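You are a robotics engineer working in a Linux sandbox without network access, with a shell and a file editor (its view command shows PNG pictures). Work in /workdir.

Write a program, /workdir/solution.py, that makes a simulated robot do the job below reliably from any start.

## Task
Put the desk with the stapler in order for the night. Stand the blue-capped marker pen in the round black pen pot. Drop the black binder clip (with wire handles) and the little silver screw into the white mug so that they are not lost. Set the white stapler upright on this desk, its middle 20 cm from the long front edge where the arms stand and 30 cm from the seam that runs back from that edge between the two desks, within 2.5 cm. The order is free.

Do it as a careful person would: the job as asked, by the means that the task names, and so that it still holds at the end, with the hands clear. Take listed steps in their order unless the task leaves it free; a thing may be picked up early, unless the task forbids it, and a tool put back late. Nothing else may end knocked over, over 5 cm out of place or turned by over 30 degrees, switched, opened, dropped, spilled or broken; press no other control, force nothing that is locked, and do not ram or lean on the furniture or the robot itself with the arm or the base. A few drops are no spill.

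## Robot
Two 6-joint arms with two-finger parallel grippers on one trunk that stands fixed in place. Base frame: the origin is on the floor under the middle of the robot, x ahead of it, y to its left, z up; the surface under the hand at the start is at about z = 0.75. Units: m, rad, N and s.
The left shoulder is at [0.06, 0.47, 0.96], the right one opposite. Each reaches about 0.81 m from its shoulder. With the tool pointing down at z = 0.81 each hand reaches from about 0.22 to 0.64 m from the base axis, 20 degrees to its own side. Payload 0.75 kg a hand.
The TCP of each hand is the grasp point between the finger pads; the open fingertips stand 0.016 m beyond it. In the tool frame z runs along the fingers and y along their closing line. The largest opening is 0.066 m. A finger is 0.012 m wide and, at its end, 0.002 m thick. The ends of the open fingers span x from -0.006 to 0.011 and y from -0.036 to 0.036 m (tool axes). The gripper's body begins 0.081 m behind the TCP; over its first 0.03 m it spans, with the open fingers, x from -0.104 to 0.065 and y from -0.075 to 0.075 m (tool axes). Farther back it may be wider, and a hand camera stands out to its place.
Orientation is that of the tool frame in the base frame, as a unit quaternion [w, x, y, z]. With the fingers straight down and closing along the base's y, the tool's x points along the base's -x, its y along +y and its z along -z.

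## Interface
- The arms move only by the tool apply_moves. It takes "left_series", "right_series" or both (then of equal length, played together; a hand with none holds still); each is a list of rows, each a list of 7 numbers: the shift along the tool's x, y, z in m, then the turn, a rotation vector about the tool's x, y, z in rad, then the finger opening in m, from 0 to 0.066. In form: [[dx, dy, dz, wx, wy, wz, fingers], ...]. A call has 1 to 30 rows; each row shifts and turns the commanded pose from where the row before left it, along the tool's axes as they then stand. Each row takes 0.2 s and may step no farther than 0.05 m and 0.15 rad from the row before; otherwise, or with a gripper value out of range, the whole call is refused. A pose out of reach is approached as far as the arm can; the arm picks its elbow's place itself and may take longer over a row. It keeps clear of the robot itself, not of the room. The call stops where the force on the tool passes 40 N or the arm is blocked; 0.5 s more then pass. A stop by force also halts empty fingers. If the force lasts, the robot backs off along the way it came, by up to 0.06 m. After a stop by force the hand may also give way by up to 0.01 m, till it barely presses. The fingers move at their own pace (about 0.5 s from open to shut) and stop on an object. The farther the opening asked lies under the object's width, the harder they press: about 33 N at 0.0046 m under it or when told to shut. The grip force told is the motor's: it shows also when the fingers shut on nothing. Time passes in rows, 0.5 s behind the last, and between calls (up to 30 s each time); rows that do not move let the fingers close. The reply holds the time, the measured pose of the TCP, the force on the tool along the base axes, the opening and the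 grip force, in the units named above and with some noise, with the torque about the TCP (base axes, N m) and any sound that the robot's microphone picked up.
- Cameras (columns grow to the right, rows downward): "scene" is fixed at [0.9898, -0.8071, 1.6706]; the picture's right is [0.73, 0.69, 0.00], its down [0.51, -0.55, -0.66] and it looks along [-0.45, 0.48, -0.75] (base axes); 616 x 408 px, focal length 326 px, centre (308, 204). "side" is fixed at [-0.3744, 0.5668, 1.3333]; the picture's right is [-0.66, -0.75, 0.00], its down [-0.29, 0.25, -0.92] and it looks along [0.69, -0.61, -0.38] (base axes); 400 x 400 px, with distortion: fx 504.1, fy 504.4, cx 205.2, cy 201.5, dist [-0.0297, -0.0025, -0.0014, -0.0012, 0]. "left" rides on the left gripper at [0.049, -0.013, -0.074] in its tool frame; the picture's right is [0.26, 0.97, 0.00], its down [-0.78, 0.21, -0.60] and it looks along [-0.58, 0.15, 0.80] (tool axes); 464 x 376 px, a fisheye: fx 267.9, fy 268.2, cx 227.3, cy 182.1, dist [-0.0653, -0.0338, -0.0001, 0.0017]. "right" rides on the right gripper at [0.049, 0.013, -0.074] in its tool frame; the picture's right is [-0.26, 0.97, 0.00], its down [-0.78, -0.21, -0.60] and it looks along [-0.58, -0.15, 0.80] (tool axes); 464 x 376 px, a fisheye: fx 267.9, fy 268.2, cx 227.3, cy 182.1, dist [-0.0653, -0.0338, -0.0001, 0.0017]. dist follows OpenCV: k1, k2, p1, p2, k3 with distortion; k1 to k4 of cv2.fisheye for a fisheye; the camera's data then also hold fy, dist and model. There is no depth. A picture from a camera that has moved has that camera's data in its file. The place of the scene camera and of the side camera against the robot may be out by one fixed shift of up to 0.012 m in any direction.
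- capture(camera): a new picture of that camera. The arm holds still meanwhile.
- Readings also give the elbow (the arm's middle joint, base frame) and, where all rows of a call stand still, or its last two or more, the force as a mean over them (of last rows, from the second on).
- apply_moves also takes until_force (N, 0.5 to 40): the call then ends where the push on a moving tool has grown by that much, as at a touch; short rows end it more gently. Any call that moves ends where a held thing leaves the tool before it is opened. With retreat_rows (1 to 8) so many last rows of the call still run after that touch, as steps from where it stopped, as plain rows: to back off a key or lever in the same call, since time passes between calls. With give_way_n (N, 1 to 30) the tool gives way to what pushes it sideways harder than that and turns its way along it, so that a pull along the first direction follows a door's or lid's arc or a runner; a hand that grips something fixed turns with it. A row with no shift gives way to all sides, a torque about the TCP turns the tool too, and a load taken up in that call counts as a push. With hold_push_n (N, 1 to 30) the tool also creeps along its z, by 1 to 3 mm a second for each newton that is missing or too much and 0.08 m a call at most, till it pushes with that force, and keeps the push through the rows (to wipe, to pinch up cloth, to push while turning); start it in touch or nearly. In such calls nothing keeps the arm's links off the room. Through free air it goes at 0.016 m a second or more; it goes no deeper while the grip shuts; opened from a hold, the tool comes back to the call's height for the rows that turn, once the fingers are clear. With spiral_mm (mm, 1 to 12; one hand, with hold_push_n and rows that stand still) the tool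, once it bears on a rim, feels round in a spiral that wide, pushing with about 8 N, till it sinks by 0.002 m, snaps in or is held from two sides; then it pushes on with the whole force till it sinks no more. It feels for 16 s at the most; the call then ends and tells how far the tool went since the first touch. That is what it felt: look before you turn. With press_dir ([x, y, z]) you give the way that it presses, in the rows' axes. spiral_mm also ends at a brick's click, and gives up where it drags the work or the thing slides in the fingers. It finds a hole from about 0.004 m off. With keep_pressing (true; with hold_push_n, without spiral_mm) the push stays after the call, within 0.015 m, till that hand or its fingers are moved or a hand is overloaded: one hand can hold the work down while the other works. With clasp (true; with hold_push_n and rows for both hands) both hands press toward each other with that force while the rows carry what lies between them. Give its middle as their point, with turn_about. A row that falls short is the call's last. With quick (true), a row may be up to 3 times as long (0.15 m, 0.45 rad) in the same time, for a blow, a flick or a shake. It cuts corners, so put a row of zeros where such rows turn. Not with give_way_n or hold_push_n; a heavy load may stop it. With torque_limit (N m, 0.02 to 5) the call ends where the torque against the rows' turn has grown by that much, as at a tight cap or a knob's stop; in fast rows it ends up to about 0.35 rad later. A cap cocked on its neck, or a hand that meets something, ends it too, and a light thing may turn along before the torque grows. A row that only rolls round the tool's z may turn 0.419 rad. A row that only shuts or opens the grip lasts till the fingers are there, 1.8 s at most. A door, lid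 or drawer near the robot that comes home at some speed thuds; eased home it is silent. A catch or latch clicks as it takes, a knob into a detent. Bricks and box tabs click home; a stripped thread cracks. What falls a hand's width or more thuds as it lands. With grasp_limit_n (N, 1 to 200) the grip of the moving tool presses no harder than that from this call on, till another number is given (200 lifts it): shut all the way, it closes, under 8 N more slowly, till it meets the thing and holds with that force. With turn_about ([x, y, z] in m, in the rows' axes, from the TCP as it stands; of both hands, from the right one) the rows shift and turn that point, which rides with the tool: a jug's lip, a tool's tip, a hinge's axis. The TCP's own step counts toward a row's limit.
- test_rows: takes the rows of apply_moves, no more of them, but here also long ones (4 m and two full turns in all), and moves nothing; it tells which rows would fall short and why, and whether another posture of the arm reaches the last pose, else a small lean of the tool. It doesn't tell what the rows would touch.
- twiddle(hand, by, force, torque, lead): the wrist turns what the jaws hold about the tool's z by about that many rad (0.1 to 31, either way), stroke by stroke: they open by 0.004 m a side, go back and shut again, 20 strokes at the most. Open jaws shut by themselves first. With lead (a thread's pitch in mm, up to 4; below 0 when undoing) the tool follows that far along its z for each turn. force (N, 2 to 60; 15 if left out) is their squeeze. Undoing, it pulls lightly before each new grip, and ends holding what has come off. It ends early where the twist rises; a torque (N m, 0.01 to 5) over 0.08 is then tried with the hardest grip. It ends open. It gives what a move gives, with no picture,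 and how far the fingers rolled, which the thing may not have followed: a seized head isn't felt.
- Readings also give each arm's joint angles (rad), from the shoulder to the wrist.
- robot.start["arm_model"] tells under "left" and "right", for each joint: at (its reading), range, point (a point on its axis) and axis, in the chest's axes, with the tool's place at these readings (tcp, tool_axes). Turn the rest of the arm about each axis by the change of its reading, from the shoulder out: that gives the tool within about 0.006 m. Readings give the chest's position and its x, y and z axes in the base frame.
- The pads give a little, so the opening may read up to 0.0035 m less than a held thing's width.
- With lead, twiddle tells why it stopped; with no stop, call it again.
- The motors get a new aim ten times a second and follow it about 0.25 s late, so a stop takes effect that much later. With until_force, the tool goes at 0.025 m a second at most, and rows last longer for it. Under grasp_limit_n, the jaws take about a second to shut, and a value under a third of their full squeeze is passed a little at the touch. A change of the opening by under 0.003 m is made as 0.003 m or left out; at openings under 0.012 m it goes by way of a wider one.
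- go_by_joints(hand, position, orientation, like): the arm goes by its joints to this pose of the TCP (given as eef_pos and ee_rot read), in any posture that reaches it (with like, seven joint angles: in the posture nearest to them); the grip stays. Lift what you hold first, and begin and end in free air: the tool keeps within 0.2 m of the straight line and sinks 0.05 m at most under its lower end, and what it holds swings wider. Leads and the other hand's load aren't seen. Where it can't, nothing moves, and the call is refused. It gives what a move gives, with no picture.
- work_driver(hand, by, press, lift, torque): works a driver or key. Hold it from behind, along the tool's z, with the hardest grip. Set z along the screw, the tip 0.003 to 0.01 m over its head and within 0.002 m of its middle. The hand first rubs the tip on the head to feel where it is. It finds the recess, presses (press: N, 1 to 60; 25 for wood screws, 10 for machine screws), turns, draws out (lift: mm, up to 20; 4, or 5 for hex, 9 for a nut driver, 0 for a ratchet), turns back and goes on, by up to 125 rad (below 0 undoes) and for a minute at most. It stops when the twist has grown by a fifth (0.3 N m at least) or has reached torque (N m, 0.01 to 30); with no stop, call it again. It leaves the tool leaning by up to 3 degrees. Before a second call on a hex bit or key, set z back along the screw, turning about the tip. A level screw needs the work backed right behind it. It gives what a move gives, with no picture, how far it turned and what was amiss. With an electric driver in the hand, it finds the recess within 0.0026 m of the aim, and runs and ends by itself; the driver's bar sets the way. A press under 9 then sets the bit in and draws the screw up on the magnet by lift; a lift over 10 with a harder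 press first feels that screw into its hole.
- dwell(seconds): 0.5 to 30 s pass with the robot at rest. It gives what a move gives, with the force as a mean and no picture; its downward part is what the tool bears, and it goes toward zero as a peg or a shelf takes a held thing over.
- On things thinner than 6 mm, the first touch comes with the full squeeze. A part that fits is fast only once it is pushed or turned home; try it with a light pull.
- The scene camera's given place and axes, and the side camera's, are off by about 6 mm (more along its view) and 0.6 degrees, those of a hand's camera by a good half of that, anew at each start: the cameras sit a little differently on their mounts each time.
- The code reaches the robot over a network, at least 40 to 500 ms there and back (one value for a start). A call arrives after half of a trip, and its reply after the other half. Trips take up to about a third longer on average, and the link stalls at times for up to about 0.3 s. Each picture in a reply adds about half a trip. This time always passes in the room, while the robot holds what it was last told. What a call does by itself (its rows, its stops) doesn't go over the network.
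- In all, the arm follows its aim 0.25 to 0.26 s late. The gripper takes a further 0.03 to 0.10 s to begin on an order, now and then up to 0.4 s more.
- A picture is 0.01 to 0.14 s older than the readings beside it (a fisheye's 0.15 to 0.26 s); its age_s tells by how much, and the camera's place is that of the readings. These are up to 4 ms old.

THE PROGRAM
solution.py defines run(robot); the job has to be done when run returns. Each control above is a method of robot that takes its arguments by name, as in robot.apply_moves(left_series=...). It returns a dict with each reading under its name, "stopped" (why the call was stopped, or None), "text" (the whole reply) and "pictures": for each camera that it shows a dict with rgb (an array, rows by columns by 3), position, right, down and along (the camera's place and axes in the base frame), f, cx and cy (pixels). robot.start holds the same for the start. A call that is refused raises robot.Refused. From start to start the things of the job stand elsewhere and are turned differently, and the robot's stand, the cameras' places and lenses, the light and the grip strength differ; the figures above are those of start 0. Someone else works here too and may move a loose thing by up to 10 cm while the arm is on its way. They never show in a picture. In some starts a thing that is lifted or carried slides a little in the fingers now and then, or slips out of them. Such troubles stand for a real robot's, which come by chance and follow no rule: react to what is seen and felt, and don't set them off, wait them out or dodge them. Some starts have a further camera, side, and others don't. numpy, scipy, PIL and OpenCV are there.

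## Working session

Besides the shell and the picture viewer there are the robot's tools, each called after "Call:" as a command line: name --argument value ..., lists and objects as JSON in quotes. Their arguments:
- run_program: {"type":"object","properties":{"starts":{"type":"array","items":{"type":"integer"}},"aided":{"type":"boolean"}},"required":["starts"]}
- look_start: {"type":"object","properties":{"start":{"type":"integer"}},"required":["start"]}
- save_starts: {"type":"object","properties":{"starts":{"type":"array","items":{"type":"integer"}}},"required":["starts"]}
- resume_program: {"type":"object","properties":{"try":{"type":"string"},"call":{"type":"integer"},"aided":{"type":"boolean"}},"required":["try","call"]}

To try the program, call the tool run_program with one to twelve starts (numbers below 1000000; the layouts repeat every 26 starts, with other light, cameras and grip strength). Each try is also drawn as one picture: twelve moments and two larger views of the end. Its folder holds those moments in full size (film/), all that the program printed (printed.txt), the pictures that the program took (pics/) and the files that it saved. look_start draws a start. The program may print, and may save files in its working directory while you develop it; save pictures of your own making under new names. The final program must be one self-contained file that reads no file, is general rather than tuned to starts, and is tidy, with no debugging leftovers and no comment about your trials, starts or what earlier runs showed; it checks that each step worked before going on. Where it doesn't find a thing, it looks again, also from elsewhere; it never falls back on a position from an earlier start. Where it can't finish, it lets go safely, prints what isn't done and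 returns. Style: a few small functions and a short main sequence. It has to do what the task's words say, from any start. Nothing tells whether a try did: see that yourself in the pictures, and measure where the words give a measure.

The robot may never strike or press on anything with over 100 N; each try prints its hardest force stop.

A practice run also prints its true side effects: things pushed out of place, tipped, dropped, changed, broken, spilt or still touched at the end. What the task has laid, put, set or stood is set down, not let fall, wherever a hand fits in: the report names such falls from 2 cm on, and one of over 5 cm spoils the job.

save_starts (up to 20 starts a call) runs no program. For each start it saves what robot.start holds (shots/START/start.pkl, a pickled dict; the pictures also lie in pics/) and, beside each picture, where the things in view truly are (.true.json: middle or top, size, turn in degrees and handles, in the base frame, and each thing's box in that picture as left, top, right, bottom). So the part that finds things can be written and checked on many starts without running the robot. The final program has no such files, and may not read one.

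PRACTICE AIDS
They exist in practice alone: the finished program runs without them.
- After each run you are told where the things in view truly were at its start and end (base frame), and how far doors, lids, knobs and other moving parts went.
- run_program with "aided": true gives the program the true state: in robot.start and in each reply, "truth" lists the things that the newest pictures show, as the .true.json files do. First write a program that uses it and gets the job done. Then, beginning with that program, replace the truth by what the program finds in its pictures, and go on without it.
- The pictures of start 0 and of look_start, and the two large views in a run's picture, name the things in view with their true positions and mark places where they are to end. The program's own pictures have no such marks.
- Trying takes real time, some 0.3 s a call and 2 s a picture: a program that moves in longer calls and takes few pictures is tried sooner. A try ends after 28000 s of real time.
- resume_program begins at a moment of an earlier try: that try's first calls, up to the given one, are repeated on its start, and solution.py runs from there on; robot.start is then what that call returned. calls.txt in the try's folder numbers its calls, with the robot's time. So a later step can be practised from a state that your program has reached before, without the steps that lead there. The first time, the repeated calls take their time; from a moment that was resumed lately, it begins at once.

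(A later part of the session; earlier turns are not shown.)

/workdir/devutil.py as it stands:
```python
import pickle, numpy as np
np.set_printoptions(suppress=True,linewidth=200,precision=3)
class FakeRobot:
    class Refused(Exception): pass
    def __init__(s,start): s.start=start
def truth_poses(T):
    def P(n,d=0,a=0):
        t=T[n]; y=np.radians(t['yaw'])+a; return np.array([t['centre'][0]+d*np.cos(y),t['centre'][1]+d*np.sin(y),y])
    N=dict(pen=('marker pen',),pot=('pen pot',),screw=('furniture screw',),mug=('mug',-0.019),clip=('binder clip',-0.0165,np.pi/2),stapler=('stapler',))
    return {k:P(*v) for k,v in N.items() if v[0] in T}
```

```bash
cd /workdir && sed -n 330,640p sol.py
```

```text
        usual = self.solve(np.array([0.42, 0.3 * self.side, 0.85]), DOWN)[0]
        self.slack, self.shift = np.r_[0, 0, 0, wrist_slack], np.zeros(3)
        self.shift = self.forward(usual)[0] - self.forward(usual + self.slack)[0]

    def forward(self, joints):
        """The tool's pose at these joint angles, and the elbow's place."""
        q = np.moveaxis(joints * self.signs, -1, 0)
        elbow = self.shoulder + self.shift + self.links[0] * turn("ZY", q[0], q[1] + CRANK)[..., 2]
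        forearm = turn("ZY", q[0], q[1] + q[2])
        rot = forearm @ turn("ZYZ", *q[3:])
        return elbow + self.links[1] * forearm[..., 2] + self.links[2] * rot[..., 2], rot, elbow

    def solve(self, position, rot):
        """The joint angles nearest to these poses, and their room to the limits (rad; below 0: out of reach)."""
        upper, fore, hand = self.links
        x, y, z = np.moveaxis(position - hand * rot[..., 2] - self.shoulder - self.shift, -1, 0)
        reach = np.sqrt(x * x + y * y + z * z)
        spare = upper + fore - 0.007 - reach
        bend = np.arccos(((reach + spare.clip(None, 0)) ** 2 - upper ** 2 - fore ** 2) / (2 * upper * fore))
        waist = np.arctan2(y, x)
        lift = np.arctan2(np.hypot(x, y), z) - np.arctan2(fore * np.sin(bend), upper + fore * np.cos(bend))
        m = inverse(turn("ZY", waist, lift + bend)) @ rot
        joints = np.stack([waist, lift - CRANK, bend + CRANK, np.arctan2(m[..., 1, 2], m[..., 0, 2]),
                           np.arccos(m[..., 2, 2].clip(-1, 1)), np.arctan2(m[..., 2, 1], -m[..., 2, 0])], -1) * self.signs
        low, high = self.limits + self.slack + [[0.06], [-0.06]]
        return joints.clip(low, high), np.minimum(np.minimum(joints - low, high - joints).min(-1), spare * 5)

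    def clearance(self, joints, blocks, opening, load, at_work=False):
        """The gap between the blocks or the desk and the arm with its load. At work, fingers and load may touch the desk."""
        position, rot, elbow = self.forward(joints)
        fingers = FINGER_BALLS + [0, opening / 2, 0, 0]
        balls = np.r_[BODY, fingers, fingers * [1, -1, 1, 1], load]
        points = position[..., None, :] + balls[:, :3] @ inverse(rot)
        forearm = np.linspace(elbow, position - self.links[2] * rot[..., 2], 5, axis=-2)
        points, radii = np.concatenate([forearm, points], -2), np.r_[[0.04] * 5, balls[:, 3]]
        above = (points[..., 2] - DESK - radii)[..., :5 + len(BODY) if at_work else None]
        return np.minimum((distance(points, blocks) - radii).min(-1), above.min(-1))

    def line(self, position, rot):
        """The joint angles along the straight way from here to a pose, and their least room."""
        start, start_rot = self.pose()
        spin = Rotation.from_matrix(start_rot.T @ rot).as_rotvec()
        count = int(min(14, max(np.linalg.norm(position - start) / 0.02, np.linalg.norm(spin) / 0.1))) + 2
        path, room = self.solve(np.linspace(start, position, count), start_rot @ Rotation.from_rotvec(np.linspace(0, spin, count)).as_matrix())
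        return path, room.min()

    def aims(self, path):
        """The readings to aim at to follow a path: a soft joint trails its aim by an angle that depends on its direction."""
        aims, lead = [self.aim], self.aim - self.read_joints()
        for joints, step in zip(path[1:], np.diff(path, axis=0)):
            reach = np.linalg.norm((self.forward(joints)[0] - self.shoulder)[:2])
            lead = (lead + 20 * step).clip(*TRAIL * [1, reach, 1, 1, 1, 1])
            aims.append(joints - self.slack + lead)
        return np.array(aims)

    def command(self, control, aim, **arguments):
        try:
            self.reading = control(**arguments)
        except self.robot.Refused as refusal:
            raise Retry(f"a move was refused: {refusal}")
        self.aim = self.read_joints() if self.reading["stopped"] else aim
        if self.reading["stopped"]:
            raise Retry(f"the {self.name} arm was stopped: {self.reading['stopped']}")

    def grip(self, opening):
        self.fingers = float(min(opening, OPEN))
        self.command(self.robot.apply_moves, self.aim, **{self.name + "_series": [[0] * 6 + [self.fingers]] * 3})

    def reach(self, position, rot):
        """Go straight to a pose; what is still missing."""
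        aims = self.aims(self.line(position, rot)[0])
        positions, rots, _ = self.forward(np.insert(aims, range(1, len(aims)), (aims[:-1] + aims[1:]) / 2, 0))
        shifts = np.einsum("nij,ni->nj", rots[:-1], np.diff(positions, axis=0))
        turns = Rotation.from_matrix(inverse(rots[:-1]) @ rots[1:]).as_rotvec()
        self.command(self.robot.apply_moves, aims[-1], **{self.name + "_series": np.c_[shifts, turns, [self.fingers] * len(turns)].tolist()})
        return position - self.pose()[0]

    def glide(self, position, rot, within=0.004):
        """Go straight to a pose, and make up for what the soft joints leave over."""
        bias = np.zeros(3)
        for _ in range(4):
            missing = self.reach(position + bias, rot) - bias
            if np.linalg.norm(missing) < within:
                break
            bias = (bias + missing).clip(-0.01, 0.01)

    def feel(self, position, rot, step=0.004):
        """Creep straight to a pose; True where something held the tool back on the way."""
        start, bias = self.pose()[0], np.zeros(3)
        length = np.linalg.norm(position - start)
        way = (position - start) / length
        for target in np.linspace(start, position, int(length / step) + 2)[1:]:
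            missing = self.reach(target + bias, rot) - bias
            pushed_back = way @ self.reading[self.name + "_force"] < -4
            if missing @ way > (0.005 if pushed_back else 0.013):
                self.reach(*self.pose())
                return True
            bias = (bias + 0.4 * (missing - way * (missing @ way))).clip(-0.005, 0.005)
        return False

    def swing(self, goal, blocks):
        """Go by the joints: up till there is room above all that may stand on the desk, across, and down."""
        ends = np.array([self.joints(), goal])
        positions, rots, _ = self.forward(ends)
        routes = []
        for level in np.arange(0.9, 1.2, 0.025):
            low = positions[:, 2] < level - 0.015
            vias = self.solve(np.c_[positions[:, :2], [level] * 2], rots)[0]
            route = np.array([ends[0], *np.where(low[:, None], vias, ends), ends[1]])
            legs = np.linspace(route[:-1], route[1:], 30, axis=1)
            rise, sink = self.clearance(legs[::2], blocks, self.width(), self.load)
            across = self.clearance(legs[1], [*blocks, TALL_THINGS], self.width(), self.load)
            gap = min(across.min() - 0.03, rise.min() - min(rise[0], 0.02) + 0.01, sink.min() - min(sink[-1], 0.02) + 0.01)
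            routes.append((min(gap, 0), route[1:][[low[0], True, low[1]]]))
        for stop in max(routes, key=lambda pair: pair[0])[1]:
            for aim in self.aims(np.linspace(self.joints(), stop, int(abs(stop - self.joints()).max() / 1.3) + 2))[1:]:
                position, rot, _ = self.forward(aim)
                self.command(self.robot.go_by_joints, aim, hand=self.name, position=(position - self.shift).tolist(), like=np.insert(aim, 2, 0).tolist(),
                             orientation=np.roll(Rotation.from_matrix(rot).as_quat(), 1).tolist())

    def carry(self, position, rot, blocks):
        """Take a load to a pose: low and straight where that way is clear, else over the top."""
        path, room = self.line(position, rot)
        gaps = self.clearance(path, blocks, self.width(), self.load, at_work=True)
        if room > 0 and abs(np.diff(path, axis=0)).max() < 0.2 and gaps.min() > min(0.03, gaps[0], gaps[-1]) - 0.003:
            self.reach(position, rot)
        else:
            self.swing(path[-1], blocks)

    def look(self):
        return View(self, self.robot.capture(camera=self.name)["pictures"][self.name])


# ---------------------------------------------------------------- the desk

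SURVEY = ((0.28, 0.36, -45), (0.39, 0.20, 0), (0.48, 0.38, -45), (0.48, 0.30, -90), (0.40, 0.40, -135), (0.39, 0.12, -135))
ASIDES = (0, 0.035, 0.07)
SIGHT = np.array([-0.21, 0.0, 0.978])
SOLIDS = {"pen": [(0, 0.058, 0, 0.01, 0.02)], "clip": [(0, 0.01, 0.016, 0, 0.017), (0.027, 0.016, 0.006, 0, 0.01)],
          "screw": [(0, 0, 0, 0.008, 0.013)], "stapler": [(0, 0.059, 0.016, 0, 0.06)],
          "pot": [(0, 0, 0, 0.04, 0.098)], "mug": [(0, 0, 0, 0.04, 0.095), (0.05, 0.017, 0, 0.013, 0.085)]}
POT_WITH_PEN = [(0, 0, 0, 0.05, 0.135)]
PLATE = (-0.1, 0, 0, 0.29, 0.6, 0, 0.80, 0.85)
BASES = [(0.06, y, 0, 0, 0, 0.085, 0.85, 1.0) for y in (-0.47, 0.47)]
UNEXPLORED = [(0.5, 0, 0, 0.5, 0.7, 0, DESK, 0.87), (0.8, 0, 0, 0.13, 0.7, 0, DESK, 0.97)]


class Desk:
    """What is known of the desk: its seams and the pose (x, y, yaw) of each thing on it."""

    def __init__(self, robot):
        self.arms = [Arm(robot, name) for name in ("left", "right")]
        self.back, self.seam, self.at, self.solids = None, None, {}, dict(SOLIDS)
        self.misses, self.tried = [], []

    def goal(self):
        return np.array([self.back - DESK_DEPTH + FROM_FRONT, self.seam - FROM_SEAM])

    def blocks(self, *without):
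        if self.back is None:
            return [PLATE, *BASES, *UNEXPLORED]
        partition = (self.back - 0.008, self.seam - 0.58, 0, 0.018, 0.41, 0, DESK, 0.975)
        clutter = (self.back, self.seam - 0.60, 0, 0.086, 0.35, 0, DESK, 0.82)
        things = [(*placed(np.array([[x, 0, 0]]), pose)[0, :2], pose[2], length, width, rounding, DESK, DESK + height)
                  for name, pose in self.at.items() if name not in without for x, length, width, rounding, height in self.solids[name]]
        return [PLATE, *BASES, partition, clutter, *things]

    def park(self, arm):
        if abs(arm.joints() - PARK).max() > 0.2:
            arm.swing(PARK, self.blocks())

    def use(self, arm):
        """Make way for this arm."""
        self.park(self.arms[1 - self.arms.index(arm)])

    def survey(self, arm, aside=0.0):
        """Pictures of this arm's half of the desk from above."""
        self.use(arm)
        side, views = arm.side, []
        for x, y, yaw in SURVEY:
            rot = turn("ZY", side * (np.radians(yaw) - aside * 10), 0.35) @ DOWN
            with suppress(Retry):
                arm.swing(arm.solve(np.array([x, side * (y + aside), 1.04]), rot)[0], self.blocks())
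            views.append(arm.look())
        return views

    def explore(self, aside):
        """Calibrate both hands, and find the seams and the things."""
        views = []
        for arm in self.arms:
            own = self.survey(arm, aside)
            arm.mount = fit_mount(own)
            for view in own:
                view.place()
            arm.calibrate(fit_slack(own))
            for view in own:
                view.place()
            views += own
        self.seam = find_seam(views, 1, (0.25, 0.65), (0.25, 0.9))
        self.back = find_seam(views, 0, (0.6, 0.95), (self.seam - 0.15, self.seam + 0.15))
        for name in THINGS:
            self.locate(name, views)
        self.measure_seams()

    def measure_seams(self):
        """Look at the seams from straight above, where the hand's errors matter least."""
        arm, views = self.arms[0], []
        self.use(arm)
        for x, y, yaw, tilt in ((self.back - 0.04, self.seam, 2.6, 0.7), (self.goal()[0], self.seam - 0.02, -np.pi / 2, 0.3)):
            arm.swing(arm.solve(np.array([x, y, 0.91]), turn("ZY", yaw, tilt) @ DOWN)[0], self.blocks())
            views.append(arm.look())
        self.seam = find_seam(views, 1, (self.seam - 0.04, self.seam + 0.04), (0.25, self.back))
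        self.back = find_seam(views, 0, (self.back - 0.04, self.back + 0.04), (self.seam - 0.12, self.seam + 0.12))

    def locate(self, name, views, within=None):
        """Find a thing in these pictures, anywhere on the desk or within a distance of its known place; True if it is there."""
        known, close = self.at.get(name), len(views) == 1
        low, high = (known[:2] - within, known[:2] + within + 0.001) if within else ((0.15, -0.45), (self.back - 0.09, self.seam + 0.15))
        spots = np.stack(np.meshgrid(*map(np.arange, low, high, [0.003 if name in ROUND else 0.006] * 2), indexing="ij"), -1)
        yaws = known[2] + np.arange(-1, 2) * np.pi / 12 if close else np.arange(24) * np.pi / 12
        found = find(views, name, spots, np.zeros(1) if name in ROUND else yaws)
        pose, score = max(((pose, score - (0 if close else self.doubt(name, pose))) for pose, score in found), key=lambda pair: pair[1])
        if name == "mug":
            pose[2] = known[2] if close else find_handle(views, pose)
        if score > SURE[name]:
            self.at[name] = pose
        return score > SURE[name]

    def doubt(self, name, pose):
        """What speaks against a find: something else stands there or looks alike there, or it was sought there in vain."""
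        taken = distance(np.r_[pose[:2], DESK + 0.005], self.blocks(name)) < 0
        alike = pose[0] > self.back - 0.12 or abs(pose[1] - self.seam) < 0.012
        in_vain = sum(missed == name and np.linalg.norm((place - pose)[:2]) < 0.03 for missed, place in self.misses)
        return (taken + 0.3 * alike + 0.2 * in_vain) * (name in GRIPS)

    def lookouts(self, arm, name, away, lean, like):
        """Joint angles, near to like and apart from one another, at which the camera sees a thing clear of the fingers."""
        rots = turn("ZY", *grid(np.arange(24) * np.pi / 12, np.arange(-1.2, 1.0, 0.2)).T) @ DOWN
        eyes = np.r_[self.at[name][:2], DESK] - away * rots @ SIGHT
        joints, room = arm.solve(eyes - rots @ arm.mount, rots)
        gap = arm.clearance(joints, self.blocks(), OPEN, arm.load)
        costs = 4 * abs(np.arccos((-rots[:, 2] @ SIGHT).clip(-1, 1)) - lean) + 8 * (0.25 - room).clip(0) + 100 * (0.04 - gap).clip(0)
        costs += 0.15 * abs(joints - like).sum(1)
        while True:
            best = costs.argmin()
            yield joints[best]
            costs += 3 * (1 - np.linalg.norm(eyes - eyes[best], axis=1) / 0.2).clip(0)

    def inspect(self, arm, name):
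        """Find a thing in pictures of its surroundings from three sides, or else by a search."""
        self.use(arm)
        views = []
        for joints in itertools.islice(self.lookouts(arm, name, 0.35, 0.45, arm.joints()), 3):
            arm.swing(joints, self.blocks())
            views.append(arm.look())
        if not self.locate(name, views, 0.12):
            self.search(name)

    def search(self, name):
        """Look for a thing all over the desk, and again from other places; note where the others are now."""
        self.at.pop(name, None)
        for aside in ASIDES:
            views = [view for arm in self.arms for view in self.survey(arm, aside)]
            for other in THINGS:
                if other == name or other in self.at:
                    self.locate(other, views)
            if name in self.at:
                return
        raise Lost(f"the {name} was not found")


# ---------------------------------------------------------------- planning

Grip = namedtuple("Grip", "points opening widths skews rolls home")
GRIPS = {
    "pen": Grip([(0.046, 0, 0.009), (-0.046, 0, 0.009), (0, 0, 0.009)], 0.045, (0.012, 0.024), (0,), (0, -10, 10), "pot"),
    "screw": Grip([(0, 0, 0.006)], 0.032, (0.003, 0.015), range(-90, 90, 15), (0,), "mug"),
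    "clip": Grip([(-0.002, 0, 0.007)], 0.054, (0.025, 0.037), (0, -12, 12), (0, -10, 10), "mug"),
    "stapler": Grip([(-0.010, 0, 0.017)], 0.052, (0.022, 0.037), (0, -8, 8), (0, -8, 8, -16, 16, -22, 22), None),
}
Hold = namedtuple("Hold", "arm point rot")
Move = namedtuple("Move", "cost stops rot planned")


def tip_height(rot, opening):
    """How far the lowest corner of the fingertips lies above the TCP."""
    return (rot[..., 2, :] @ grid((0, 0.01), (-opening / 2, opening / 2), [0.016]).T).min(-1)


def load_of(name, hold):
    """The held thing as balls (x, y, z, radius) in the tool's frame."""
    balls = np.array([[x + along, 0, height / 2, max(width + rounding, 0.4 * height)] for x, length, width, rounding, height in SOLIDS[name]
                      for along in np.linspace(-length, length, 7) * (1 - 0.7 * min(width / (length + 1e-9), 1))])
    return np.c_[(balls[:, :3] - hold.point) @ hold.rot + PAD, balls[:, 3]]


def cheapest(arm, costs, stops, rots, planned, blocks, opening, load=NO_LOAD):
    """Of several ways, each a row of stops with one orientation, the one that costs least and has room; None if none has."""
    joints, room = arm.solve(stops, rots[:, None])
    able = (room.min(1) > 0) & (np.ptp(joints, axis=1).max(1) < 1)
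    if not able.any():
        return None
    gap = arm.clearance(joints[able], blocks, opening, load, at_work=True).min(1)
    costs = costs[able] + 60 * (0.025 - gap).clip(0) + 3 * (0.25 - room[able].min(1)).clip(0)
    costs += np.where(gap < 0, np.inf, 0.03 * abs(joints[able, 0] - arm.joints()).sum(1))
    best = costs.argmin()
    return Move(costs[best], stops[able][best], rots[able][best], planned) if gap[best] >= 0 else None


def plan_grasp(desk, name, pose, hold):
    """The stops: at the thing, just above it, and far enough back to see all of it."""
```

```bash
cd /workdir && sed -n 640,920p sol.py; cat dev.py; cat tr.sh; cat ed.py; cat sv.py
```

```text
    """The stops: at the thing, just above it, and far enough back to see all of it."""
    grip = GRIPS[name]
    skews, rolls = np.radians(grid(grip.skews, grip.rolls)).T
    rots = turn("ZX", pose[2] + skews, rolls) @ hold.rot
    positions = placed(np.array([hold.point]), pose)[0] - rots @ PAD
    sunk = (DESK + 0.001 - positions[:, 2] - tip_height(rots, grip.opening)).clip(0)
    positions += rots[..., 2] * (sunk / rots[:, 2, 2])[:, None]
    costs = 3 * abs(skews) * (name not in ROUND) + 6 * abs(rolls) + (1 - abs(hold.rot[2, 2])) * (5 if name in ROUND else 2.5)
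    stops = np.stack([positions, positions + 0.025 * UP, positions - 0.09 * rots[..., 2]], 1)
    return cheapest(hold.arm, costs, stops, rots, pose, desk.blocks(name), grip.opening)


def plan_release(desk, name, hold, spot=None):
    """Where to let go of the thing: in its container or on its goal, or on a spot (x, y, yaw) of the desk.

    The stops: at that place, just above it, and clear above it."""
    home = GRIPS[name].home if spot is None else None
    place = desk.at[home] if home else np.r_[desk.goal(), 0] if spot is None else spot
    yaws = np.arange(24) * np.pi / 12 if spot is None else spot[2:]
    end = np.sign(hold.point[0])
    if home == "pot":
        pitches, anchor, heights = -end * np.radians([90, 82, 98, 75, 105]), (-end * 0.025, 0, 0.009), (0.05, 0.165, 0.165)
    elif home == "mug":
        pitches, anchor = np.radians(np.arange(-45, 46, 15)), (0.008 * (name == "clip"), 0, 0)
        heights = (0.098 if name == "clip" else 0.085, 0.145, 0.145)
    else:
        pitches, anchor, heights = [0], (0, 0, 0), (0, 0.025, 0.09)
    yaws, pitches = grid(yaws, pitches).T
    turned = turn("ZY", yaws, pitches)
    rots = turned @ hold.rot
    stops = (np.r_[place[:2], DESK] + turned @ (hold.point - anchor) - rots @ PAD)[:, None] + np.outer(heights, UP)
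    costs = {"pot": 5 * abs(np.cos(pitches)) + 2 * (1 + rots[:, 2, 2] - rots[:, 2, 0].clip(None, 0)),
             "mug": 3 * (1 + rots[:, 2, 2]) + 0.3 * abs(pitches), None: 0 * yaws}[home]
    blocks = desk.blocks(name, "mug" if home == "mug" else None)
    return cheapest(hold.arm, costs, stops, rots, place, blocks, GRIPS[name].widths[1] + 0.012, NO_LOAD if home else load_of(name, hold))


def plan_transfer(desk, name, pose, spot=None):
    """The best hold and grasp of a thing at this pose from which the same hand can deliver it; None if there is none."""
    plans, grip = [], GRIPS[name]
    arms = desk.arms[:1] if spot is None and not grip.home else desk.arms
    points = grip.points[:2] if spot is None else grip.points[-1:]
    for arm, point, flip, tilt in itertools.product(arms, points, (0, np.pi), np.radians(np.arange(-48, 49, 8))):
        hold = Hold(arm, np.array(point), turn("ZY", flip, tilt) @ DOWN)
        grasp = plan_grasp(desk, name, pose, hold)
        release = grasp and plan_release(desk, name, hold, spot)
        if release:
            failures = sum(old.arm is arm and (old.point == point).all() and np.allclose(old.rot, hold.rot, atol=0.2)
                           for old, place in desk.tried if np.linalg.norm((place - pose)[:2]) < 0.02)
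            plans.append((grasp.cost + release.cost + 0.5 * failures, hold, grasp))
    return min(plans, key=lambda plan: plan[0])[1:] if plans else None


def plan_route(desk, name):
    """Hold, grasp and a spot to set the thing down for a second grasp; the spot is None where one grasp will do."""
    pose, others = desk.at[name], desk.blocks(name)
    spots = grid(np.arange(0.34, 0.55, 0.1), np.arange(-0.16, 0.25, 0.08), np.arange(4) * np.pi / 2)
    room = distance(placed(np.zeros((1, 3)), spots)[:, 0], others).clip(None, 0.15)
    for spot in [None, *spots[np.argsort(0.1 * abs(spots[:, 1]) - room)[:24]]]:
        plan = plan_transfer(desk, name, pose, spot)
        if plan and (spot is None or plan_transfer(desk, name, spot)):
            return *plan, spot
    raise Retry(f"no way to take the {name}")


def follow(move, pose):
    """A move's stops and orientation for a thing that has turned out to be at this pose."""
    spin = turn("Z", pose[2] - move.planned[2])
    return np.r_[pose[:2], 0] + (move.stops - np.r_[move.planned[:2], 0]) @ spin.T, spin @ move.rot


# ---------------------------------------------------------------- handling

def check_held(arm, name):
    low, high = GRIPS[name].widths
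    if not low < arm.width() < high:
        raise Retry(f"the {name} is not in the fingers (opening {arm.width():.3f} m)")


def aim_at(desk, arm, name):
    """Refine a thing's pose from a close picture. Of the stapler, white on white, only the long edges tell anything."""
    known = desk.at[name]
    if name == "stapler":
        along = np.array([np.cos(known[2]), np.sin(known[2]), 0])
        desk.locate(name, [arm.look()], 0.006)
        desk.at[name] = desk.at[name] - along * (along @ (desk.at[name] - known))
    elif not desk.locate(name, [arm.look()], 0.027):
        desk.misses.append((name, known))
        raise Retry(f"the {name} is not where it was")


def approach(desk, name):
    """Bring an open hand to where it sees the thing as the plan has it."""
    for _ in range(3):
        hold, grasp, spot = plan_route(desk, name)
        desk.use(hold.arm)
        desk.tried.append((hold, grasp.planned))
        hold.arm.swing(hold.arm.solve(grasp.stops[2], grasp.rot)[0], desk.blocks())
        hold.arm.grip(GRIPS[name].opening)
        aim_at(desk, hold.arm, name)
        off = desk.at[name] - grasp.planned
        if np.linalg.norm(off[:2]) < 0.02 and abs(wrap(off[2])) < 0.25:
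            return hold, grasp, spot
    raise Retry(f"the {name} is never where it was seen")


def touch_desk(arm, position, rot):
    """Lower the open fingers onto the desk, which shows the hand's true height."""
    arm.feel(np.r_[position[:2], DESK - tip_height(rot, arm.fingers) - 0.016], rot)
    position, rot = arm.pose()
    height = position[2] + tip_height(rot, arm.fingers) - DESK
    if height > 0.009:
        raise Retry("the fingers came down on something")
    arm.shift[2] -= height


def pick(desk, name):
    """Grasp a thing and lift it a little; how it is held, where it lay, and where to set it down for a second grasp."""
    hold, grasp, spot = approach(desk, name)
    arm = hold.arm
    stops, rot = follow(grasp, desk.at[name])
    arm.glide(stops[2], rot)
    if arm.feel(stops[1], rot, 0.006):
        raise Retry(f"something is in the way above the {name}")
    if name != "stapler":
        aim_at(desk, arm, name)
        stops, rot = follow(grasp, desk.at[name])
        arm.glide(stops[1], rot)
    touch_desk(arm, stops[0], rot)
    arm.glide(stops[0], rot)
    arm.grip(0)
    origin = desk.at[name]
    if arm.width() < 0.003:
        desk.misses.append((name, origin))
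    check_held(arm, name)
    arm.load = load_of(name, hold)
    del desk.at[name]
    arm.glide(stops[1], rot)
    check_held(arm, name)
    return hold, origin, spot


def let_go(arm, name, stops, rot, beyond):
    """Lower the held thing to a release's first stop, or beyond it till it stands; then open the fingers and rise."""
    arm.glide(stops[1], rot)
    check_held(arm, name)
    arm.feel(stops[0] - beyond * UP, rot)
    if arm.pose()[0][2] > stops[0][2] + 0.025:
        arm.glide(stops[1], rot)
        raise Retry(f"the {name} met something on its way down")
    arm.load = NO_LOAD
    arm.grip(arm.width() + (0.012 if name in ("screw", "clip") else 0.02))
    arm.glide(stops[2], rot, 0.01)
    arm.grip(OPEN)


def set_down(desk, name, hold, spot):
    """Set the held thing on a spot of the desk, or on its goal."""
    release = plan_release(desk, name, hold, spot)
    if not release:
        raise Retry(f"no room to set the {name} down")
    desk.use(hold.arm)
    hold.arm.carry(release.stops[1], release.rot, desk.blocks())
    let_go(hold.arm, name, release.stops, release.rot, 0.02)
    along = release.rot @ hold.rot[0]
    desk.at[name] = np.r_[release.planned[:2], np.arctan2(along[1], along[0])]


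def look_into(desk, arm, home, like):
    """A small map of what shows in a container from above. One that is no longer where it was is sought first."""
    height, radius = {"mug": (0.01, 0.04), "pot": (0.09, 0.036)}[home]
    points = np.insert(grid(*[np.linspace(-radius, radius, 81)] * 2), 2, height, 1)
    for _ in range(3):
        desk.use(arm)
        arm.swing(next(desk.lookouts(arm, home, 0.28, 0, like)), desk.blocks())
        view, known = arm.look(), desk.at[home]
        if not desk.locate(home, [view], 0.027):
            desk.inspect(arm, home)
        elif np.linalg.norm((desk.at[home] - known)[:2]) < 0.02:
            grey = view.read("grey", placed(points, desk.at[home] * [1, 1, 0]))
            return np.where(np.hypot(*points.T[:2]) < radius, grey, np.nan).reshape(81, 81)
    raise Retry(f"the {home} is never where it was seen")


def something_new(before, after):
    """How many cells of a container's map are far lighter or darker than anything near them was before."""
    high, low = maximum_filter(np.nan_to_num(before, nan=np.inf), 7), minimum_filter(np.nan_to_num(before, nan=-np.inf), 7)
    after = after - np.nanmedian(after - before)
    return np.sum((after > high + 0.19) | (after < low - 0.19))


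def put_in(desk, name, hold):
    """Put the held thing into its container; True if it is seen there."""
    arm, home = hold.arm, GRIPS[name].home
    release = plan_release(desk, name, hold)
    like = arm.solve(release.stops[1], release.rot)[0] if release else arm.joints()
    before = look_into(desk, arm, home, like)
    check_held(arm, name)
    release = plan_release(desk, name, hold)
    if not release:
        raise Retry(f"this hand cannot reach the {home}")
    arm.swing(arm.solve(release.stops[1], release.rot)[0], desk.blocks())
    let_go(arm, name, release.stops, release.rot, 0.02 if home == "pot" else 0)
    if home == "pot":
        desk.solids[home] = POT_WITH_PEN
    return something_new(before, look_into(desk, arm, home, like)) > 10


def back_off(desk, name, hold, origin):
    """After a trouble: put back what is still held, and lift the open hands clear."""
    for arm in desk.arms:
        with suppress(Retry):
            if len(arm.load):
                check_held(arm, name)
                set_down(desk, name, hold, origin)
        with suppress(Retry):
            position, rot = arm.pose()
            if len(arm.load) and arm.width() > 0.003:
                arm.feel(np.r_[position[:2], DESK], rot, 0.006)
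        with suppress(Retry):
            arm.load = NO_LOAD
            position, rot = arm.pose()
            if position[2] < 0.9:
                arm.grip(arm.width() + 0.012)
                arm.reach(position + 0.07 * UP, rot)
            arm.grip(OPEN)
    desk.at.pop(name, None)


def put_away(desk, name):
    """Bring one thing to its place, with several attempts; True once it is seen there."""
    home = GRIPS[name].home
    for _ in range(8):
        hold = origin = None
        try:
            for needed in filter(None, (home, name)):
                if needed not in desk.at:
                    desk.search(needed)
            if not home:
                desk.inspect(desk.arms[0], name)
                if np.linalg.norm(desk.at[name][:2] - desk.goal()) < 0.012:
                    return True
            hold, origin, spot = pick(desk, name)
            if spot is not None or not home:
                set_down(desk, name, hold, spot)
            elif put_in(desk, name, hold):
                return True
        except Retry as trouble:
            print(trouble)
            back_off(desk, name, hold, origin)
            if isinstance(trouble, Lost):
                break
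    return False


def run(robot):
    desk = Desk(robot)
    undone = list(GRIPS)
    for aside in ASIDES:
        with suppress(Retry):
            desk.explore(aside)
            undone = [name for name in GRIPS if not put_away(desk, name)]
            break
    for arm in desk.arms:
        with suppress(Retry):
            desk.park(arm)
    for name in undone:
        print(f"Not done: the {name} was not seen in its place.")
"""Development wrapper: logs what sol.py does (never feeds the truth back)."""
import pickle, time, traceback, copy, numpy as np, sol
from devutil import truth_poses
CALLS=[]; LOG=[]; VIEWS=[]; TRUTH={}; F=None; STATE={}; BUDGET=650
def out(*a): print(*a,file=F,flush=True)
def r3(v,k=1e3): return '('+','.join('%.0f'%(x*k) for x in np.ravel(v))+')'
class Spy:
    def __init__(s,robot): s.r=robot; s.start=robot.start; s.Refused=robot.Refused; s.n=0; s.clock=0
    def __getattr__(s,name):
        f=getattr(s.r,name)
        def call(**k):
            if s.n>=BUDGET: raise RuntimeError('call budget')
            r=f(**k); s.n+=1
            for t in r.get('truth',[]) or []: TRUTH[t['name']]=t
            STATE['truth']=r.get('truth')
            if name!='capture':
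                CALLS.append((s.n,name,k,{a:b for a,b in r.items() if a not in ('pictures','truth')}))
                h=k.get('hand') or ('left' if 'left_series' in k else 'right'); s.clock=r['clock']
                extra=[l for l in r['text'].split('\n') if not l.startswith(('left_','right_','clock','chest'))]
                rows=np.array(k.get(h+'_series',[[0]*7]))
                out('    #%d t%.0f %s %s n%d d%s'%(s.n,r['clock'],name[:5],h[0],len(rows),r3(rows[:,:3].sum(0))),'p',r3(r[h+'_eef_pos']),'F',r3(r[h+'_force'],1),'w %.1f'%(r[h+'_grip_width']*1e3),r['stopped'] or '',' '.join(extra)[:200] if extra and (name=='apply_moves' and len(' '.join(extra))>90 or 'sound' in r['text'].lower()) else '')
            return r
        return call
def wrap(cls,name,show):
    f=getattr(cls,name)
    def g(*a,**k):
        try: r=f(*a,**k)
        except sol.Retry as e: out('RETRY in',name,e); raise
        show(r,*a,**k); return r
    setattr(cls,name,g)
def on_look(v,arm):
    v.id=len(VIEWS); v.truth=STATE['truth']; v.shift=arm.shift.copy(); VIEWS.append(v); out('  look',v.id,arm.name)
def on_find(r,views,name,spots,yaws):
    T=truth_poses(TRUTH).get(name); r=sorted(r,key=lambda a:-a[1]); p,s=r[0]
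    LOG.append(dict(name=name,views=[v.id for v in views],spots=(spots[0,0],spots[-1,-1]),yaws=np.array(yaws),pose=p.copy(),score=s,truth=T))
    other=max([b for a,b in r if np.linalg.norm((a-p)[:2])>0.03],default=0)
    out('  find',name,views[0].id,len(views),'->',r3(p[:2]),'%.0f deg'%np.degrees(p[2]),'score %.2f'%s,'next %.2f'%other if len(views)>1 else '','' if T is None else 'err %s %.0f'%(r3(p[:2]-T[:2]),0 if name in sol.ROUND else np.degrees(sol.wrap(p[2]-T[2]))))
def on_plan(r,desk,name,*a,**k):
    h,g,spot=r; out('PLAN',name,h.arm.name,'cost %.2f'%g.cost,'point',r3(h.point),'tilt %.0f'%np.degrees(np.arcsin(h.rot[2,0])),'roll %.0f'%np.degrees(np.arcsin(g.rot[2,1])),r3(g.stops[0]),spot)
def on_reach(r,a,p,rot): out('    # miss',r3(r,1e4))
def run(robot):
    global F
    F=open('trace.txt','w'); LOG.clear(); CALLS.clear(); VIEWS.clear(); TRUTH.clear(); t0=time.time()
    for t in robot.start.get('truth',[]) or []: TRUTH[t['name']]=t
    if not STATE.get('wrapped'):
        STATE['wrapped']=True
        wrap(sol.Arm,'look',on_look); wrap(sol,'find',on_find); wrap(sol,'plan_route',on_plan); wrap(sol.Arm,'reach',on_reach)
        wrap(sol,'find_seam',lambda r,*a:out('seam',r3(r)))
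        wrap(sol,'find_handle',lambda r,*a:out('handle %.0f'%np.degrees(r),TRUTH.get('mug',{}).get('yaw')))
        wrap(sol,'fit_slack',lambda r,v:out('slack',r3(r,573),'mount',r3(v[0].arm.mount,1e4)))
        wrap(sol.Arm,'feel',lambda r,a,p,*k,**kk:out('  feel',r,'off',r3(a.pose()[0]-p),'herr',r3(a.shift[2])))
        wrap(sol.Arm,'glide',lambda r,a,p,*k,**kk:out('  glide off',r3(a.pose()[0]-p)))
        wrap(sol.Arm,'swing',lambda r,a,*k,**kk:out('  swung to',r3(a.pose()[0])))
        wrap(sol,'something_new',lambda r,*k:out('  new',r))
        wrap(sol,'back_off',lambda r,*k:out('BACKED OFF'))
        wrap(sol,'pick',lambda r,d,n,*k:out('PICKED',n,'w %.1f'%(r[0].arm.width()*1e3)))
        for f in ('put_in','set_down','put_away'): wrap(sol,f,lambda r,d,n,*k,f=f:out(f.upper(),n,r))
    spy=Spy(robot)
    try: sol.run(spy)
    except Exception: out(traceback.format_exc()); print(traceback.format_exc())
    out('end calls',spy.n,'clock',spy.clock,'real %.0f'%(time.time()-t0))
    V=[dict(picture=v.picture,hand=v.arm.name,joints=v.joints,opening=v.opening,load=v.load,truth=v.truth,shift=v.shift,slack=v.arm.slack,mount=v.arm.mount) for v in VIEWS]
    pickle.dump(CALLS,open('calls.pkl','wb'))
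    pickle.dump((robot.start,V,LOG),open('views.pkl','wb'))
#!/bin/bash
for r in "$@"; do echo "== $r"; grep -v '^    #' runs/$r/trace.txt | grep -v '  look\|glide\|swung' | cut -c1-140; done
class Ed:
    def __init__(s,f='sol.py'): s.f=f; s.s=open(f).read()
    def rep(s,a,b,n=1):
        assert s.s.count(a)==n,(a,s.s.count(a)); s.s=s.s.replace(a,b)
    def between(s,a,b,new):
        assert s.s.count(a)==1,(a,s.s.count(a))
        i=s.s.index(a); j=s.s.index(b,i) if b else len(s.s); s.s=s.s[:i]+new+s.s[j:]
    def save(s): open(s.f,'w').write(s.s)
# show views of a run with the found outlines: sv.py run ids...
import sys,pickle,cv2,numpy as np,sol
from devutil import *
from mont import mont
def load(run):
    st,V,LOG=pickle.load(open(f'runs/{run}/views.pkl','rb')); A={h:sol.Arm(FakeRobot(st),h) for h in ('left','right')}; out=[]
    for i,d in enumerate(V):
        a=A[d['hand']]; a.mount,a.load=d['mount'],d['load']; a.calibrate(d['slack'][-3:]); a.shift=d.get('shift',a.shift)
        a.reading={a.name+'_joint angles':np.insert(d['joints'],2,0),a.name+'_grip_width':d['opening']}
        v=sol.View(a,d['picture']); v.id=i; v.truth=d['truth']; out.append(v)
    return st,out,LOG
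def draw(v,LOG,gain=1.3):
    im=np.clip(v.picture['rgb'][...,::-1]*gain,0,255).astype(np.uint8).copy()
    cv2.drawContours(im,cv2.findContours(v.clear.astype(np.uint8),1,1)[0],-1,(255,128,0))
    for l in LOG:
        if v.id in l['views']:
            for c in sol.CUES[l['name']]:
                for u in v.lens((sol.placed(np.c_[c.spots[:,:2]+c.outward*(c.margins[0] if l['name'] in sol.ROUND else 0),c.spots[:,2]],l['pose'])-v.eye)@v.axes.T): cv2.circle(im,tuple(u.round().astype(int).tolist()),1,(0,0,255),-1)
    return im
if __name__=='__main__':
    st,V,LOG=load(sys.argv[1]); ids=list(map(int,sys.argv[2:]))
    mont([draw(V[i],LOG) for i in ids],4,'v/a.png',labels=ids)
```

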